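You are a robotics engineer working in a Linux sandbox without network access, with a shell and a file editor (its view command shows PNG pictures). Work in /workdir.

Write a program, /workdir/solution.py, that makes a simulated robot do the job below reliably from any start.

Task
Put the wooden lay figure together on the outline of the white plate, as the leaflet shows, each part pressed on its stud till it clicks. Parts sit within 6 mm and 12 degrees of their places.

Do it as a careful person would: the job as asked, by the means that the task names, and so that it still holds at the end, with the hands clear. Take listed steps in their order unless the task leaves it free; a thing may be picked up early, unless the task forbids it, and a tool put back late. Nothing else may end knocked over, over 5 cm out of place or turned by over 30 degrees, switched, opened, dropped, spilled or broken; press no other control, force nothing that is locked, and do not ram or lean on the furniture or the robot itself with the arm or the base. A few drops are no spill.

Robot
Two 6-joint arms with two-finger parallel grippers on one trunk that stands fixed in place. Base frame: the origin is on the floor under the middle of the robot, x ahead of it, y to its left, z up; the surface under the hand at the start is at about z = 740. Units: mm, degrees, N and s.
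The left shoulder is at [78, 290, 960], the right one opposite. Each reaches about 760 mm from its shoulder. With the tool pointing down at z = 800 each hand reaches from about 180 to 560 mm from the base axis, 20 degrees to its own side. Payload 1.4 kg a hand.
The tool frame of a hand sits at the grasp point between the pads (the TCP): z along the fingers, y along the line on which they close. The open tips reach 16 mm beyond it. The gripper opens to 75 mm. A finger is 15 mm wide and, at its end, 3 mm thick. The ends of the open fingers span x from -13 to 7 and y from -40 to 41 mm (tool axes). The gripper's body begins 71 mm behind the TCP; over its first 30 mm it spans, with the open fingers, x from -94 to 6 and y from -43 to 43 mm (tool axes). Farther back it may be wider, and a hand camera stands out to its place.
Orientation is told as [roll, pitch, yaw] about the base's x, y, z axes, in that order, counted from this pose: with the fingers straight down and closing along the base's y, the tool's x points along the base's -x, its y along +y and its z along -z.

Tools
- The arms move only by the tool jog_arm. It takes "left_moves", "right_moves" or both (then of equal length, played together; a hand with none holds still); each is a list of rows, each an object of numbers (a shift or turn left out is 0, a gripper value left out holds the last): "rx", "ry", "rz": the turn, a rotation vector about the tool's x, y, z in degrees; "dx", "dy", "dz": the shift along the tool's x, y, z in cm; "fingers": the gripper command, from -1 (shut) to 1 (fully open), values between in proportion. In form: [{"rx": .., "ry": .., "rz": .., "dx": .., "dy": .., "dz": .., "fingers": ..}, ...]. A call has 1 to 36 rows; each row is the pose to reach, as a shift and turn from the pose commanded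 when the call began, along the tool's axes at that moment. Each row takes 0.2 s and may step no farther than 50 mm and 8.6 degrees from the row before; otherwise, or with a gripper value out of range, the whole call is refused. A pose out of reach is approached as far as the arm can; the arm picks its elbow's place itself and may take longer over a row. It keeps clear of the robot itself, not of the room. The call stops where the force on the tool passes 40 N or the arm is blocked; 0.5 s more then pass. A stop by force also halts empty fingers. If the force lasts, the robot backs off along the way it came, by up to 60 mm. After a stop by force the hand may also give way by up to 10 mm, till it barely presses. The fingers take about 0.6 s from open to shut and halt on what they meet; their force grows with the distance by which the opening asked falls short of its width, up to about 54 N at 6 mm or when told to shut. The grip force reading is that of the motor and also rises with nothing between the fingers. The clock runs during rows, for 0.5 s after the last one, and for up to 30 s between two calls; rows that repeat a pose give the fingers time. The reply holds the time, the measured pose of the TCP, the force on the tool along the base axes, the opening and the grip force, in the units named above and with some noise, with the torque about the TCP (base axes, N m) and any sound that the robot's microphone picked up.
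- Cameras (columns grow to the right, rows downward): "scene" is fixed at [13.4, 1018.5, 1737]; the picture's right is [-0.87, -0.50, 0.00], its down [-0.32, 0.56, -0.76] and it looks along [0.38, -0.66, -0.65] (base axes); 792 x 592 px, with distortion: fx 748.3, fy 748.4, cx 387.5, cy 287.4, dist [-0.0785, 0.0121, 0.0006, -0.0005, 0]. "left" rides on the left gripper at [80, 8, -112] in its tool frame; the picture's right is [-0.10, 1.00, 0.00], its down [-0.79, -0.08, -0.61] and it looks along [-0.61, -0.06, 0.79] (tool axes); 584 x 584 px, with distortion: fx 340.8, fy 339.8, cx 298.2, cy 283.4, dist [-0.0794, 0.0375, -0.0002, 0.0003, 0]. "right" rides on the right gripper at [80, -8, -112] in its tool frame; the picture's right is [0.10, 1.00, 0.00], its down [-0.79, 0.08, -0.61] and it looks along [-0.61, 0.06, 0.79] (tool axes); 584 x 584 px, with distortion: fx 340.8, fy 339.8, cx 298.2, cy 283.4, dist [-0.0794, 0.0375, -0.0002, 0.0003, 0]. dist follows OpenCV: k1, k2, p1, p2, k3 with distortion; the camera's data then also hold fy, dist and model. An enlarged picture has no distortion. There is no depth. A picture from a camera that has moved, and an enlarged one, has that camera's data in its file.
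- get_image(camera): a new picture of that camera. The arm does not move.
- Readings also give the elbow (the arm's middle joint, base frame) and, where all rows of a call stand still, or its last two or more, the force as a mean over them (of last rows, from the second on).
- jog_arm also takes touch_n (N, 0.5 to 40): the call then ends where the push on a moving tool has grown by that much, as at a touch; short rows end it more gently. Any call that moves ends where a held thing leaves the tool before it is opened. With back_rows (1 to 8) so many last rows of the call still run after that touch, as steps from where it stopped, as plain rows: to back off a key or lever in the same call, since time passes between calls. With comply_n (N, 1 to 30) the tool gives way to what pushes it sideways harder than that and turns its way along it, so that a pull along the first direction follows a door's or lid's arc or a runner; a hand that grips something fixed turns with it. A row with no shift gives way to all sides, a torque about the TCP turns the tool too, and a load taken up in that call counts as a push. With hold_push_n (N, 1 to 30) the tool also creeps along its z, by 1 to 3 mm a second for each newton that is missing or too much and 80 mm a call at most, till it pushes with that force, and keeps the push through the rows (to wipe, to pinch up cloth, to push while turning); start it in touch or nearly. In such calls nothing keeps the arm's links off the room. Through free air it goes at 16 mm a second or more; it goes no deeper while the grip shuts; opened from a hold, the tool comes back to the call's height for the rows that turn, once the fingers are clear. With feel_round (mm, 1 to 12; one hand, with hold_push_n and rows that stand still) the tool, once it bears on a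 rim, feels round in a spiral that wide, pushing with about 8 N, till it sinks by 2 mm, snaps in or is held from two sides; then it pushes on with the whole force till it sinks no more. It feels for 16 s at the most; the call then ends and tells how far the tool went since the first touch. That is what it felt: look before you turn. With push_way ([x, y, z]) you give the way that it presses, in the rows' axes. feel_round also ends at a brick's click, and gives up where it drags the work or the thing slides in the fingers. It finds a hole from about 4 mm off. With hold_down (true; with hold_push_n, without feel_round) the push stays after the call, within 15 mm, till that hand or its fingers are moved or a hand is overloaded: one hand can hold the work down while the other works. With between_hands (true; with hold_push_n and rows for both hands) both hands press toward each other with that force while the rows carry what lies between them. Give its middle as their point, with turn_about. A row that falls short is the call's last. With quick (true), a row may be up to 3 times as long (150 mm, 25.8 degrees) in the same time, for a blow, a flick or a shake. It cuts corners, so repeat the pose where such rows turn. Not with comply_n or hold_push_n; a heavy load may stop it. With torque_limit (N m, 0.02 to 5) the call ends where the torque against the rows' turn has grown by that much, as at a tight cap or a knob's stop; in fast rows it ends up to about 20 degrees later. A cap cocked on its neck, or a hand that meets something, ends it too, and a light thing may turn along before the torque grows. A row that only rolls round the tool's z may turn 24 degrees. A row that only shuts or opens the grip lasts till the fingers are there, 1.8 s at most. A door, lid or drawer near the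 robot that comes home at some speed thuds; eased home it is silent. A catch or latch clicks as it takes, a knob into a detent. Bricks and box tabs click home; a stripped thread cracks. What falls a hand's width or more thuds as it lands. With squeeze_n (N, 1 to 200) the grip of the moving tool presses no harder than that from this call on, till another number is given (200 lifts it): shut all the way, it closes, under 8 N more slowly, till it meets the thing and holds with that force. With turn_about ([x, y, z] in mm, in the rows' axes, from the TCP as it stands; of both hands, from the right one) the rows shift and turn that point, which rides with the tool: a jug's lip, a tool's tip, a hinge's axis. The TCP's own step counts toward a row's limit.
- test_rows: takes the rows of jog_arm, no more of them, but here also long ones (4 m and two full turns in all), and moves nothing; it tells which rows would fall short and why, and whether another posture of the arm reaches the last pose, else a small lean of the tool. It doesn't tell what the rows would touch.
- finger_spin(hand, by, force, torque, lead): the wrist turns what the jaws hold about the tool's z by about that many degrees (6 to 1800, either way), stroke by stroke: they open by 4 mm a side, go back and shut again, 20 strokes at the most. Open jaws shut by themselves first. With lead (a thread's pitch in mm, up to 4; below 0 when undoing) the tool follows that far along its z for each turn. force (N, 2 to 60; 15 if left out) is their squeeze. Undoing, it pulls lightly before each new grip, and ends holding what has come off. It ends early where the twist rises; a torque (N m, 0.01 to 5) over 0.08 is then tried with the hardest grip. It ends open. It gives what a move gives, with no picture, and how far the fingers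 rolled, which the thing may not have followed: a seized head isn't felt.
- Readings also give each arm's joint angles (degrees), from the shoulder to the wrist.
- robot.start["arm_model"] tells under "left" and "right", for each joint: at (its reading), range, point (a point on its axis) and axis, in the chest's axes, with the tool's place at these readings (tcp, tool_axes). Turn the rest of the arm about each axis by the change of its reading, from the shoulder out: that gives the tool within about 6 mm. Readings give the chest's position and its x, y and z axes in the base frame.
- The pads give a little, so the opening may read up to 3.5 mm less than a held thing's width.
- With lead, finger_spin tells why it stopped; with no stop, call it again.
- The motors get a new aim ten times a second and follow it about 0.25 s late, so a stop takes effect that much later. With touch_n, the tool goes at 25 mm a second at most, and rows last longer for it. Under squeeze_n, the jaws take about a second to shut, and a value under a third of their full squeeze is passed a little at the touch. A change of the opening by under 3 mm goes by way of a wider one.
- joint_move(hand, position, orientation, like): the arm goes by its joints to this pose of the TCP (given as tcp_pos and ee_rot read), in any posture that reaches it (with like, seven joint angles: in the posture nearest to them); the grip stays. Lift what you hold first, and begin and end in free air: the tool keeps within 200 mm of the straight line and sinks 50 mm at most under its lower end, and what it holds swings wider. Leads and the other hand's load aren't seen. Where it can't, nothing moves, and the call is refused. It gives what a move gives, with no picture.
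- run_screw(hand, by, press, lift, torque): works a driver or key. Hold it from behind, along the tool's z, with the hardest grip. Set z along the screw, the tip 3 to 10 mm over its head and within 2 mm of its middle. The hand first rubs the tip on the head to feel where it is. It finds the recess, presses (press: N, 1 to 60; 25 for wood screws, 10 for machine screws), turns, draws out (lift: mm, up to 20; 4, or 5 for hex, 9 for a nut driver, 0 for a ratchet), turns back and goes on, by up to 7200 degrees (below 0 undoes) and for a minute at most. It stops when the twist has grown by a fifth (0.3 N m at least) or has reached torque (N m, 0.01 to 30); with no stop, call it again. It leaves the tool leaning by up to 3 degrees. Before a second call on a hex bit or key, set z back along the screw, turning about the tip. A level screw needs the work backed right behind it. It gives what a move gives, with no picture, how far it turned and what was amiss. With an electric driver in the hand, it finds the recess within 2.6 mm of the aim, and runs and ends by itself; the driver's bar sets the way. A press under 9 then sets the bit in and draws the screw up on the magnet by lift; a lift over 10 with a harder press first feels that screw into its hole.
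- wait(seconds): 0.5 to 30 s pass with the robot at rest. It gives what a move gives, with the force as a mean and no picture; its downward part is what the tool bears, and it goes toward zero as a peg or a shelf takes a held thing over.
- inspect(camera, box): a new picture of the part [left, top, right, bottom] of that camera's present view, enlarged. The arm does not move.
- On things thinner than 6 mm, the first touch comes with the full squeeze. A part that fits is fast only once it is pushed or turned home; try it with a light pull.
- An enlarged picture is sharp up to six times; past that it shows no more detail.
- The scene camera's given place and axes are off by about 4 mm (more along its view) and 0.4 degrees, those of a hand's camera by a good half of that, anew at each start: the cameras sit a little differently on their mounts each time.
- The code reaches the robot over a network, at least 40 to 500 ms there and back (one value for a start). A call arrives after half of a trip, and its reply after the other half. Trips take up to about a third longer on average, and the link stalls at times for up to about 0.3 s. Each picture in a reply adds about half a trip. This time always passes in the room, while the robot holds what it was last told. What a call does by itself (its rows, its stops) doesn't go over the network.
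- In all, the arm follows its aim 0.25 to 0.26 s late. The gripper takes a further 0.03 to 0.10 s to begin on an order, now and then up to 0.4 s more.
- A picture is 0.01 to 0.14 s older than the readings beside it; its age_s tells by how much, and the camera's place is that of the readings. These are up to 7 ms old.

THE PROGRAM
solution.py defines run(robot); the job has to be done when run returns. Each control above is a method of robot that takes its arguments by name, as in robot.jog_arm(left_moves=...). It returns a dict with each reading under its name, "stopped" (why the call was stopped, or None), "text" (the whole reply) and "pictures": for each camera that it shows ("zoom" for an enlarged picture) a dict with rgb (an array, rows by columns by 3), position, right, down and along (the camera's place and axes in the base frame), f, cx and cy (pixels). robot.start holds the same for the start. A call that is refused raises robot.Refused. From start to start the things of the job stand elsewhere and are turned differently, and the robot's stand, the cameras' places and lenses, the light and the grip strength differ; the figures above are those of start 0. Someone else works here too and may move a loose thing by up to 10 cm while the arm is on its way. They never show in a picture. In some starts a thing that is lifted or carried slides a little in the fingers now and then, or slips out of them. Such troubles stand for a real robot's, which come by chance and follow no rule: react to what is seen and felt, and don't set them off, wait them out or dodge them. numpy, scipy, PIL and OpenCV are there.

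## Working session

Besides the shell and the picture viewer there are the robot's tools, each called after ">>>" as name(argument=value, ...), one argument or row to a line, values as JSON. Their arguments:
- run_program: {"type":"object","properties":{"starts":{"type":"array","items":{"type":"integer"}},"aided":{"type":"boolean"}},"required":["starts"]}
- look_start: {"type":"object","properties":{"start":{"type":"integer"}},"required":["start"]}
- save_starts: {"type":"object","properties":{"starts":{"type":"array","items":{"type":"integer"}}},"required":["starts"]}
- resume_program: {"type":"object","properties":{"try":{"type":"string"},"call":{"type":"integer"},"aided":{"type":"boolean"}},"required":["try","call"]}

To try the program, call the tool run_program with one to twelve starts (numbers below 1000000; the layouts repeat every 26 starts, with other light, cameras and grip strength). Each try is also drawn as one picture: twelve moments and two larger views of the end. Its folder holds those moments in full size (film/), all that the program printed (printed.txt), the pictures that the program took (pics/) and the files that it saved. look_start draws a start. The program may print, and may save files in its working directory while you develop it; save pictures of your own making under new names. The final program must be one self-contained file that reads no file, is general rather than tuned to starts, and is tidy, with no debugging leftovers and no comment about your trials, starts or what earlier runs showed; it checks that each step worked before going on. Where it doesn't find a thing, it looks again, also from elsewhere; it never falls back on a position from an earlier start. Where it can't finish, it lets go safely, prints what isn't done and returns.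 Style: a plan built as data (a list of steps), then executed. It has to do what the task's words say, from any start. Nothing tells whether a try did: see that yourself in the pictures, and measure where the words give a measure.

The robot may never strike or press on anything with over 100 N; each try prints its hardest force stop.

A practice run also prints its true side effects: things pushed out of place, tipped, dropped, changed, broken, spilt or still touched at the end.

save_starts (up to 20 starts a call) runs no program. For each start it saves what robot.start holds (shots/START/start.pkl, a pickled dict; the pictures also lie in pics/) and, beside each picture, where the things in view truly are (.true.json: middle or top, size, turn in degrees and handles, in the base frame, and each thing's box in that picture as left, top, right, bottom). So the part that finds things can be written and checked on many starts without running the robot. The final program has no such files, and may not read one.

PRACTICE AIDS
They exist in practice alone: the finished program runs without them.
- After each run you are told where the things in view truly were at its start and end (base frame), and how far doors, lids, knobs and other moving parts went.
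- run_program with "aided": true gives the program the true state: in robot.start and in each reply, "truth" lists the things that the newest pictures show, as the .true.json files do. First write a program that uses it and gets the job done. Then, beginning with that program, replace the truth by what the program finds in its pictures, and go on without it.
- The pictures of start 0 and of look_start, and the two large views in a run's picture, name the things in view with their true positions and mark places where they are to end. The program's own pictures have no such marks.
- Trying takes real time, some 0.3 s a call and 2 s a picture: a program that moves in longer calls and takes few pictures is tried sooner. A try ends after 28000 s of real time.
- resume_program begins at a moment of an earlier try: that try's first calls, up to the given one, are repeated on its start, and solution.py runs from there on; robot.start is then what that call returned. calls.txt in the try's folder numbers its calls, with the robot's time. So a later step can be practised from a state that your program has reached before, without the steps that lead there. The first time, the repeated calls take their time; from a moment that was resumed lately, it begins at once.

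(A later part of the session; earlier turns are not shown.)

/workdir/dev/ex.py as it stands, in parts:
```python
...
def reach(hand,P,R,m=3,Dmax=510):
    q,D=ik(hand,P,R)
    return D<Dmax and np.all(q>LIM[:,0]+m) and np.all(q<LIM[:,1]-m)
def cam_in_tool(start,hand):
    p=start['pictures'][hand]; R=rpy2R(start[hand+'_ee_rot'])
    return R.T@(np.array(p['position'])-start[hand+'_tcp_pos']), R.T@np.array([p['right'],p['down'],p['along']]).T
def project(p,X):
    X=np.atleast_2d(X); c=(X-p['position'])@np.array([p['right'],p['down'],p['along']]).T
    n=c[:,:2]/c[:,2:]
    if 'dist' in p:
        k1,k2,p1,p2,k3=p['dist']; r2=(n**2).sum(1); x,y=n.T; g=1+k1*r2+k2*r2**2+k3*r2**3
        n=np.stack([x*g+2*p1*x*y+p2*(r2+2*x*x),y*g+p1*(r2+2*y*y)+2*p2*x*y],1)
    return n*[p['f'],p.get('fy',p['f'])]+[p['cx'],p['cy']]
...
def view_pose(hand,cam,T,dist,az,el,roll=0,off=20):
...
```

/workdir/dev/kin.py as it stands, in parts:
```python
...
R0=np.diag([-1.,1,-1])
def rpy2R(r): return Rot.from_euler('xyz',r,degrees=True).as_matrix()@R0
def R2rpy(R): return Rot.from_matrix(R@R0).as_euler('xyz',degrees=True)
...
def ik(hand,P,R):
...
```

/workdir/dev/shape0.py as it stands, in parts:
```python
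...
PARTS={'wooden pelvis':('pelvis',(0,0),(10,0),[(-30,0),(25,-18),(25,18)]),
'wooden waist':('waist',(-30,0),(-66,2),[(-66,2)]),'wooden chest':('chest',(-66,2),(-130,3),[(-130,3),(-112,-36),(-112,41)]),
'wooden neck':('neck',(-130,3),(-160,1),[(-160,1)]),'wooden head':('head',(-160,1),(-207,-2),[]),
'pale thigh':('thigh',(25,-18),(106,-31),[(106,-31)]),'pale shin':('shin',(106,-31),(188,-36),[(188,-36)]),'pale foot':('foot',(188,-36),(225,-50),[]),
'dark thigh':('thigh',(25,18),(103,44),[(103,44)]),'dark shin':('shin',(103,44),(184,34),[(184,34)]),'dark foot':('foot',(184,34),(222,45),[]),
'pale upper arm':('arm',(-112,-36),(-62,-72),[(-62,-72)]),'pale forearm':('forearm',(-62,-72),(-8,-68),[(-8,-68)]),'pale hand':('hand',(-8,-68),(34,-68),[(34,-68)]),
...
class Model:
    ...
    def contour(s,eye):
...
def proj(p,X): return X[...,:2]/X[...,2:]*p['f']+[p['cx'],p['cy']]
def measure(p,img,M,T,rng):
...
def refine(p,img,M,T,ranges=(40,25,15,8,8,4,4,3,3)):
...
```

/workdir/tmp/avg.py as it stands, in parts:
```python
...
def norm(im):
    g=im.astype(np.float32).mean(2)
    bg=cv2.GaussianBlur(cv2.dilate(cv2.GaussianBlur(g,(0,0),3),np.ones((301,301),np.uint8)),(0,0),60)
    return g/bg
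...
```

View /workdir/tmp/p0.png

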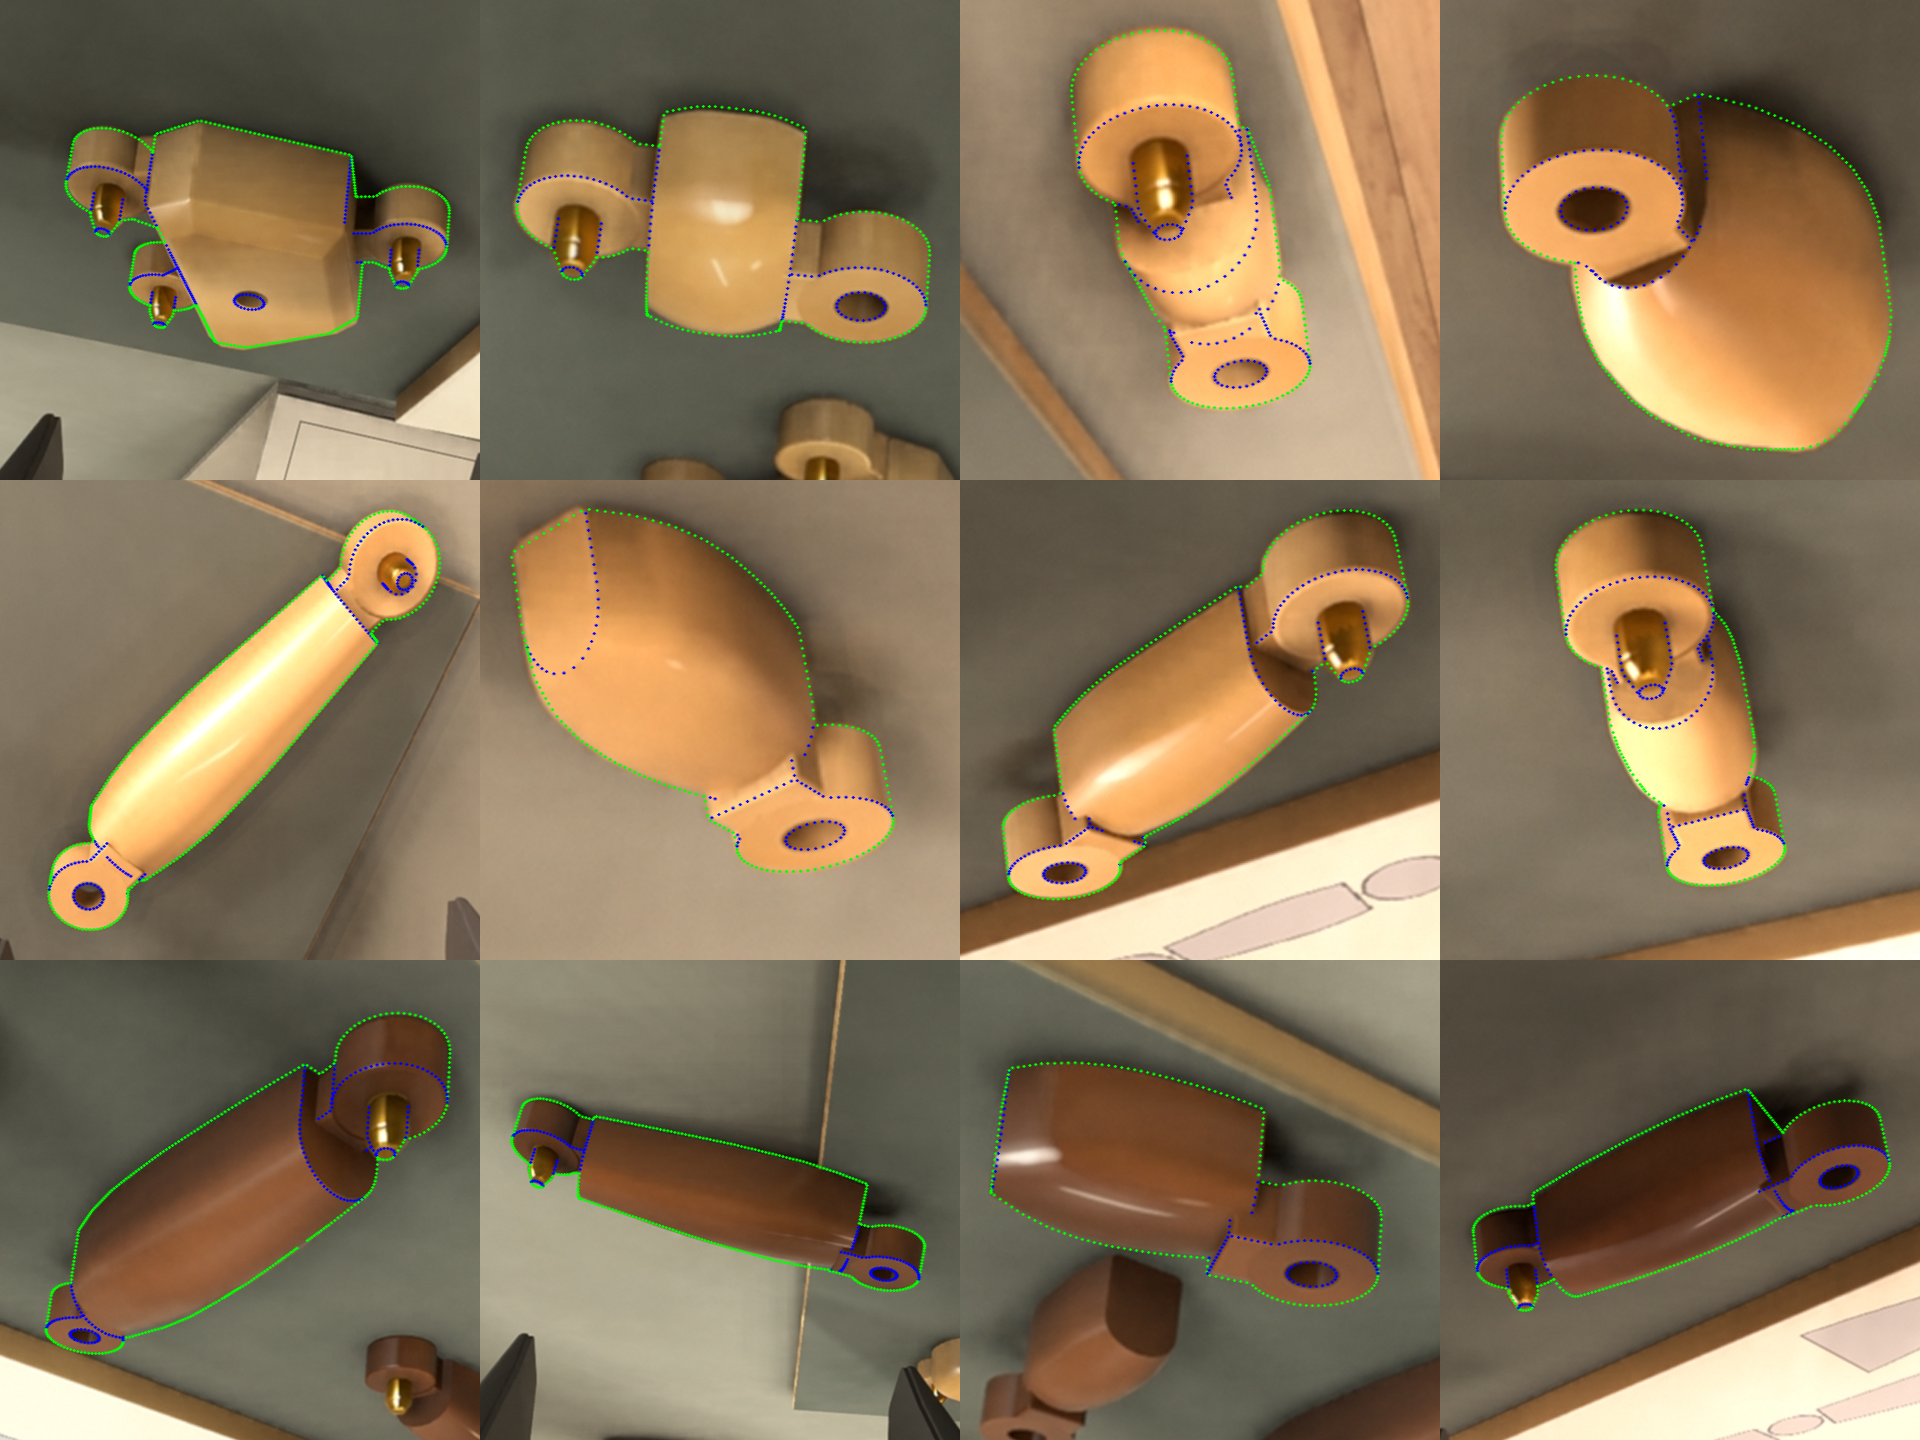

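```bash
cd /workdir; cat > tmp/fit1.py <<'E'
import sys; sys.path.insert(0,'dev')
from shape0 import *
import shape0
import pickle
from scipy.spatial import cKDTree
res=[list(r) for f in sys.argv[1:] for r in pickle.load(open(f,'rb')) if r[3]>.35]
g=dict(G); kinds=sorted({PARTS[r[0]][0] for r in res}-{'pelvis'})
for k in kinds: g['endh_'+k]=.3; g['side_'+k]=.55
keys=[k for k in g if k not in('side','endh')]
step=lambda k:.02 if k.startswith(('endh','side','ps')) else .15
imgs=[cv2.GaussianBlur(r[1]['rgb'].astype(np.float32),(0,0),.8) for r in res]
names=sorted({r[0] for r in res})
for it in range(5):
    M={n:Model(n,g) for n in names}
    Mp={(n,k):Model(n,{**g,k:g[k]+step(k)}) for n in names for k in keys if '_' not in k or k.endswith('_'+PARTS[n][0])}
    A=np.zeros((len(keys),)*2); b=np.zeros(len(keys)); qs=[]
    for r,img in zip(res,imgs):
        n,p=r[:2]; r[2],q=refine(p,img,M[n],r[2],(4,3,3)); T=r[2]; qs.append(q)
        P,X,uv,nn,off,good,w,outer=measure(p,img,M[n],T,3)
        c=X.mean(0); gr=np.c_[nn,-(nn*X[:,:2]).sum(1)/X[:,2]]*(p['f']/X[:,2:]); J=np.c_[np.cross(X-c,gr),gr]
        Js=np.zeros((len(P),len(keys)))
        for j,k in enumerate(keys):
            if (n,k) not in Mp: continue
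            P2,m2,_,_=Mp[n,k].contour(np.linalg.inv(T)[:3,3]); u2=proj(p,P2@T[:3,:3].T+T[:3,3]); n2=(m2@T[:3,:3].T)[:,:2]; n2/=np.linalg.norm(n2,axis=1)[:,None]
            d,i=cKDTree(np.c_[u2,n2*5]).query(np.c_[uv,nn*5]); Js[:,j]=np.where(d<2.5,((u2[i]-uv)*(nn+n2[i])/2).sum(1),0)/step(k)
        ww=good*w/(1+(off/.7)**2)
        Js-=J@np.linalg.solve(J.T@(J*ww[:,None]),J.T@(Js*ww[:,None]))
        A+=Js.T@(Js*ww[:,None]); b+=Js.T@(ww*off)
    d=np.linalg.solve(A+np.diag([.3/step(k)**2 for k in keys]),b)
    for k,x in zip(keys,d): g[k]+=x*1.3
    print('q %.3f'%np.mean(qs),{k:round(float(g[k]),2) for k in keys})
pickle.dump((g,res),open('tmp/fit1.pkl','wb'))
E
time python3 tmp/fit1.py tmp/fit0.pkl
```

```text
q 0.698 {'lug': 7.84, 'e0': 8.03, 'e1': 15.87, 'hole': 3.27, 'sr': 2.85, 'sc': 12.68, 'st': 15.73, 'tr': 1.28, 'nw': 4.99, 'nl': 11.65, 'pz': 14.39, 'ps': 0.76, 'R': 8.04, 'endh_arm': 0.35, 'side_arm': 0.54, 'endh_bag': 0.24, 'side_bag': 0.6, 'endh_foot': 0.26, 'side_foot': 0.58, 'endh_forearm': 0.34, 'side_forearm': 0.59, 'endh_hand': 0.36, 'side_hand': 0.6, 'endh_head': 0.32, 'side_head': 0.49, 'endh_neck': 0.3, 'side_neck': 0.52, 'endh_shin': 0.32, 'side_shin': 0.54, 'endh_thigh': 0.37, 'side_thigh': 0.53, 'endh_waist': 0.32, 'side_waist': 0.51}
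q 0.761 {'lug': 7.71, 'e0': 7.91, 'e1': 15.76, 'hole': 3.27, 'sr': 2.91, 'sc': 12.59, 'st': 15.47, 'tr': 1.29, 'nw': 4.99, 'nl': 11.53, 'pz': 14.83, 'ps': 0.78, 'R': 8.05, 'endh_arm': 0.39, 'side_arm': 0.53, 'endh_bag': 0.23, 'side_bag': 0.63, 'endh_foot': 0.24, 'side_foot': 0.58, 'endh_forearm': 0.38, 'side_forearm': 0.59, 'endh_hand': 0.41, 'side_hand': 0.59, 'endh_head': 0.33, 'side_head': 0.47, 'endh_neck': 0.3, 'side_neck': 0.5, 'endh_shin': 0.34, 'side_shin': 0.54, 'endh_thigh': 0.42, 'side_thigh': 0.52, 'endh_waist': 0.35, 'side_waist': 0.5}
q 0.777 {'lug': 7.62, 'e0': 7.81, 'e1': 15.65, 'hole': 3.27, 'sr': 2.93, 'sc': 12.55, 'st': 15.23, 'tr': 1.33, 'nw': 4.99, 'nl': 11.5, 'pz': 14.94, 'ps': 0.79, 'R': 8.05, 'endh_arm': 0.42, 'side_arm': 0.53, 'endh_bag': 0.23, 'side_bag': 0.64, 'endh_foot': 0.24, 'side_foot': 0.58, 'endh_forearm': 0.4, 'side_forearm': 0.59, 'endh_hand': 0.44, 'side_hand': 0.59, 'endh_head': 0.34, 'side_head': 0.45, 'endh_neck': 0.3, 'side_neck': 0.48, 'endh_shin': 0.36, 'side_shin': 0.53, 'endh_thigh': 0.45, 'side_thigh': 0.51, 'endh_waist': 0.39, 'side_waist': 0.49}
q 0.787 {'lug': 7.55, 'e0': 7.77, 'e1': 15.6, 'hole': 3.27, 'sr': 2.93, 'sc': 12.53, 'st': 15.09, 'tr': 1.37, 'nw': 4.99, 'nl': 11.5, 'pz': 15.05, 'ps': 0.79, 'R': 8.06, 'endh_arm': 0.46, 'side_arm': 0.52, 'endh_bag': 0.22, 'side_bag': 0.65, 'endh_foot': 0.23, 'side_foot': 0.58, 'endh_forearm': 0.42, 'side_forearm': 0.59, 'endh_hand': 0.47, 'side_hand': 0.59, 'endh_head': 0.34, 'side_head': 0.45, 'endh_neck': 0.3, 'side_neck': 0.48, 'endh_shin': 0.36, 'side_shin': 0.52, 'endh_thigh': 0.47, 'side_thigh': 0.51, 'endh_waist': 0.42, 'side_waist': 0.48}
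q 0.789 {'lug': 7.51, 'e0': 7.73, 'e1': 15.56, 'hole': 3.27, 'sr': 2.93, 'sc': 12.51, 'st': 14.99, 'tr': 1.39, 'nw': 4.99, 'nl': 11.5, 'pz': 15.2, 'ps': 0.8, 'R': 8.06, 'endh_arm': 0.48, 'side_arm': 0.52, 'endh_bag': 0.22, 'side_bag': 0.65, 'endh_foot': 0.23, 'side_foot': 0.58, 'endh_forearm': 0.43, 'side_forearm': 0.59, 'endh_hand': 0.5, 'side_hand': 0.59, 'endh_head': 0.34, 'side_head': 0.44, 'endh_neck': 0.3, 'side_neck': 0.47, 'endh_shin': 0.37, 'side_shin': 0.52, 'endh_thigh': 0.48, 'side_thigh': 0.51, 'endh_waist': 0.45, 'side_waist': 0.48}
real	0m44.227s
user	0m42.816s
sys	0m0.419s
```

```bash
cd /workdir; cat > solution.py <<'E'
import sys; sys.path.insert(0,'/workdir/dev')
from ex import *
def run(robot):
    st=robot.start
    sc=st['pictures']['scene']; out=[]
    def mv(hand,P,R): return robot.joint_move(hand=hand,position=[float(v) for v in P],orientation=[float(v) for v in R2rpy(R)])
    # right hand camera looks at the left gripper
    cam=cam_in_tool(st,'right')
    for yaw,f in((0,1),(0,-.5),(90,-.5),(-90,1)):
        P=np.array([400,120,900.]); R=rpy2R([0,0,yaw]); r=mv('left',P,R)
        r=robot.jog_arm(left_moves=[{'fingers':f}]*3)
        if not out:
            for az in(90,75,60):
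                Pr,Rr=view_pose('right',cam,P+[0,0,40],330,az,88,az,off=15); print(Pr,ik('right',Pr,Rr))
                if reach('right',Pr,Rr): break
            mv('right',Pr,Rr)
        r=robot.wait(seconds=.5)
        z=robot.inspect(camera='right',box=[170,60,430,320])['pictures']['zoom']
        uv=project(sc,P+[0,0,50])[0]
        z2=robot.inspect(camera='scene',box=[int(uv[0]-100),int(uv[1]-75),int(uv[0]+100),int(uv[1]+75)])['pictures']['zoom']
        z3=robot.inspect(camera='left',box=[0,0,584,584])['pictures']['zoom']
        out.append(dict(pic=z,scene=z2,own=z3,read={k:v for k,v in r.items() if k.startswith('left')}))
    pickle.dump(out,open('grip.pkl','wb'))
    robot.jog_arm(left_moves=[{'fingers':1}]*3)
    mv('left',[250,450,960],R0); mv('right',[250,-450,960],R0)
    rng=np.random.default_rng(1); out=[]
    for hand,s in(('left',1),('right',-1)):
        n=0
        while n<22:
            P=np.array([528+rng.uniform(-70,70),-10+s*rng.uniform(-60,180),rng.uniform(815,870)])
            R=Rot.from_rotvec([*rng.uniform(-35,35,2),0],degrees=True).as_matrix()@rpy2R([0,0,rng.uniform(-150,150)])
            if not reach(hand,P,R,8): continue
            try: mv(hand,P,R)
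            except robot.Refused: continue
            r=robot.wait(seconds=.5); n+=1
            z=robot.inspect(camera=hand,box=[100,0,500,400])['pictures']['zoom']
            out.append(dict(hand=hand,pic=z,P=P,R=R,read={k:v for k,v in r.items() if k.startswith(hand)}))
        mv(hand,[250,450*s,960],R0)
    pickle.dump(dict(shots=out,start={k:v for k,v in st.items()}),open('views.pkl','wb'))
E
```

```text
(no output)
```

>>> run_program(
  starts=[2,8],
)

```text
start 2: the program ran to its end; ended at 138 s after 162 calls; force stops 0; side effects: none; picture: runs/007_start2/film.png
truly, at the start (base frame, mm): wooden pelvis middle [626.0, -394.0, 759.0], turned 127.0 degrees; wooden waist middle [402.0, -438.0, 758.0], turned 5.0 degrees; wooden chest middle [652.0, 309.0, 757.0], turned 95.0 degrees; wooden neck middle [398.0, 422.0, 757.0], turned 81.0 degrees; wooden head middle [483.0, 408.0, 760.0], turned 55.0 degrees; pale thigh middle [544.0, 404.0, 759.0], turned 86.0 degrees; pale shin middle [352.0, 86.0, 758.0], turned -177.0 degrees; pale foot middle [518.0, 281.0, 757.0], turned -84.0 degrees; pale upper arm middle [352.0, 265.0, 758.0], turned -144.0 degrees; pale forearm middle [273.0, 55.0, 748.0], turned -87.0 degrees; pale hand middle [352.0, 145.0, 757.0], turned -180.0 degrees; dark thigh middle [352.0, -166.0, 759.0], turned 162.0 degrees; dark shin middle [312.0, -274.0, 758.0], turned 6.0 degrees; dark foot middle [361.0, -27.0, 757.0], turned 22.0 degrees; dark upper arm middle [352.0, -105.0, 758.0], turned 141.0 degrees; dark forearm middle [308.0, -396.0, 757.0], turned 121.0 degrees
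truly, at the end (base frame, mm): wooden pelvis middle [626.0, -394.0, 759.0], turned 127.0 degrees; wooden waist middle [402.0, -438.0, 758.0], turned 5.0 degrees; wooden chest middle [652.0, 309.0, 757.0], turned 95.0 degrees; wooden neck middle [398.0, 422.0, 757.0], turned 81.0 degrees; wooden head middle [483.0, 408.0, 760.0], turned 55.0 degrees; pale thigh middle [544.0, 404.0, 759.0], turned 86.0 degrees; pale shin middle [352.0, 86.0, 758.0], turned -177.0 degrees; pale foot middle [518.0, 281.0, 757.0], turned -84.0 degrees; pale upper arm middle [352.0, 265.0, 758.0], turned -144.0 degrees; pale forearm middle [273.0, 55.0, 748.0], turned -87.0 degrees; pale hand middle [352.0, 145.0, 757.0], turned -180.0 degrees; dark thigh middle [352.0, -166.0, 759.0], turned 162.0 degrees; dark shin middle [312.0, -274.0, 758.0], turned 6.0 degrees; dark foot middle [361.0, -27.0, 757.0], turned 22.0 degrees; dark upper arm middle [352.0, -105.0, 758.0], turned 141.0 degrees; dark forearm middle [308.0, -396.0, 757.0], turned 121.0 degrees
[397.98494921 -74.77463111 976.8667193 ] (array([ 15.44724501,  10.05325697, 110.08546687,  27.34107389,
        29.76992461, -52.22700831]), np.float64(344.4604123230554))

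start 8: the program ran to its end; ended at 214 s after 162 calls; force stops 0; side effects: none; picture: runs/007_start8/film.png
truly, at the start (base frame, mm): wooden pelvis middle [517.0, -426.0, 759.0], turned 16.0 degrees; wooden waist middle [433.0, -337.0, 758.0], turned -16.0 degrees; wooden chest middle [562.0, 310.0, 760.0], turned -179.0 degrees; wooden neck middle [496.0, 441.0, 757.0], turned 67.0 degrees; wooden head middle [345.0, 313.0, 760.0], turned 34.0 degrees; pale thigh middle [419.0, 421.0, 759.0], turned 141.0 degrees; pale shin middle [352.0, 86.0, 758.0], turned -177.0 degrees; pale foot middle [297.0, 398.0, 757.0], turned -169.0 degrees; pale upper arm middle [577.0, 412.0, 758.0], turned -159.0 degrees; pale forearm middle [345.0, 25.0, 757.0], turned 38.0 degrees; pale hand middle [352.0, 145.0, 757.0], turned -180.0 degrees; dark thigh middle [365.0, -220.0, 759.0], turned 74.0 degrees; dark shin middle [263.0, -341.0, 749.0], turned -87.0 degrees; dark foot middle [360.0, -45.0, 757.0], turned 164.0 degrees; dark upper arm middle [352.0, -105.0, 758.0], turned 141.0 degrees; dark forearm middle [628.0, -323.0, 757.0], turned 82.0 degrees
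truly, at the end (base frame, mm): wooden pelvis middle [517.0, -426.0, 759.0], turned 16.0 degrees; wooden waist middle [433.0, -337.0, 758.0], turned -16.0 degrees; wooden chest middle [562.0, 310.0, 760.0], turned -179.0 degrees; wooden neck middle [496.0, 441.0, 757.0], turned 67.0 degrees; wooden head middle [345.0, 313.0, 760.0], turned 34.0 degrees; pale thigh middle [419.0, 421.0, 759.0], turned 141.0 degrees; pale shin middle [352.0, 86.0, 758.0], turned -177.0 degrees; pale foot middle [297.0, 398.0, 757.0], turned -169.0 degrees; pale upper arm middle [577.0, 412.0, 758.0], turned -159.0 degrees; pale forearm middle [345.0, 25.0, 757.0], turned 38.0 degrees; pale hand middle [352.0, 145.0, 757.0], turned -180.0 degrees; dark thigh middle [365.0, -220.0, 759.0], turned 74.0 degrees; dark shin middle [263.0, -341.0, 749.0], turned -87.0 degrees; dark foot middle [360.0, -45.0, 757.0], turned 164.0 degrees; dark upper arm middle [352.0, -105.0, 758.0], turned 141.0 degrees; dark forearm middle [628.0, -323.0, 757.0], turned 82.0 degrees
[397.69981236 -74.22753048 977.34827083] (array([ 15.54875716,   9.91995955, 110.18311365,  27.09800889,
        29.85684061, -51.83996827]), np.float64(344.13281427413784))
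```

```bash
cd /workdir; cat > tmp/grip.py <<'E'
import sys; sys.path.insert(0,'dev')
from ex import *
D=pickle.load(open('runs/007_start8/grip.pkl','rb'))
def ortho(d,key,ax,fix):
    P=np.array(d['read']['left_tcp_pos']); R=rpy2R(d['read']['left_ee_rot'])
    a,z=np.meshgrid(np.arange(-120,110,.4),np.arange(-170,40,.4)); X=np.zeros(a.shape+(3,)); X[...,ax]=a; X[...,1-ax]=fix; X[...,2]=z
    uv=project(d[key],X.reshape(-1,3)@R.T+P).reshape(a.shape+(2,)).astype(np.float32)
    im=cv2.remap(d[key]['rgb'][:,:,::-1].copy(),uv,None,cv2.INTER_CUBIC); im=(255*(im/255.)**.55).astype(np.uint8)
    for v in range(-120,110,20): cv2.line(im,(int((v+120)/.4),0),(int((v+120)/.4),600),(0,255,0) if v else (0,0,255),1)
    for v in range(-160,40,20): cv2.line(im,(0,int((v+170)/.4)),(600,int((v+170)/.4)),(0,255,0) if v else (0,0,255),1)
    return im
r1=np.hstack([ortho(D[0],'pic',0,-38),ortho(D[1],'pic',0,-10),ortho(D[2],'pic',1,0)])
r2=np.hstack([ortho(D[3],'pic',1,0)]+[cv2.resize((255*(D[i]['own']['rgb'][:,:,::-1]/255.)**.6).astype(np.uint8),(575,525)) for i in (0,1)])
cv2.imwrite('tmp/p0.png',np.vstack([r1,r2])); print([d['read']['left_width'] for d in D], D[0]['own']['f'],D[0]['own']['cx'],D[0]['own']['cy'],D[0]['own']['rgb'].shape)
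E
python3 tmp/grip.py
```

```text
[75.2, 19.4, 19.4, 75.3] 326.3 298.6 282.8 (584, 584, 3)
```

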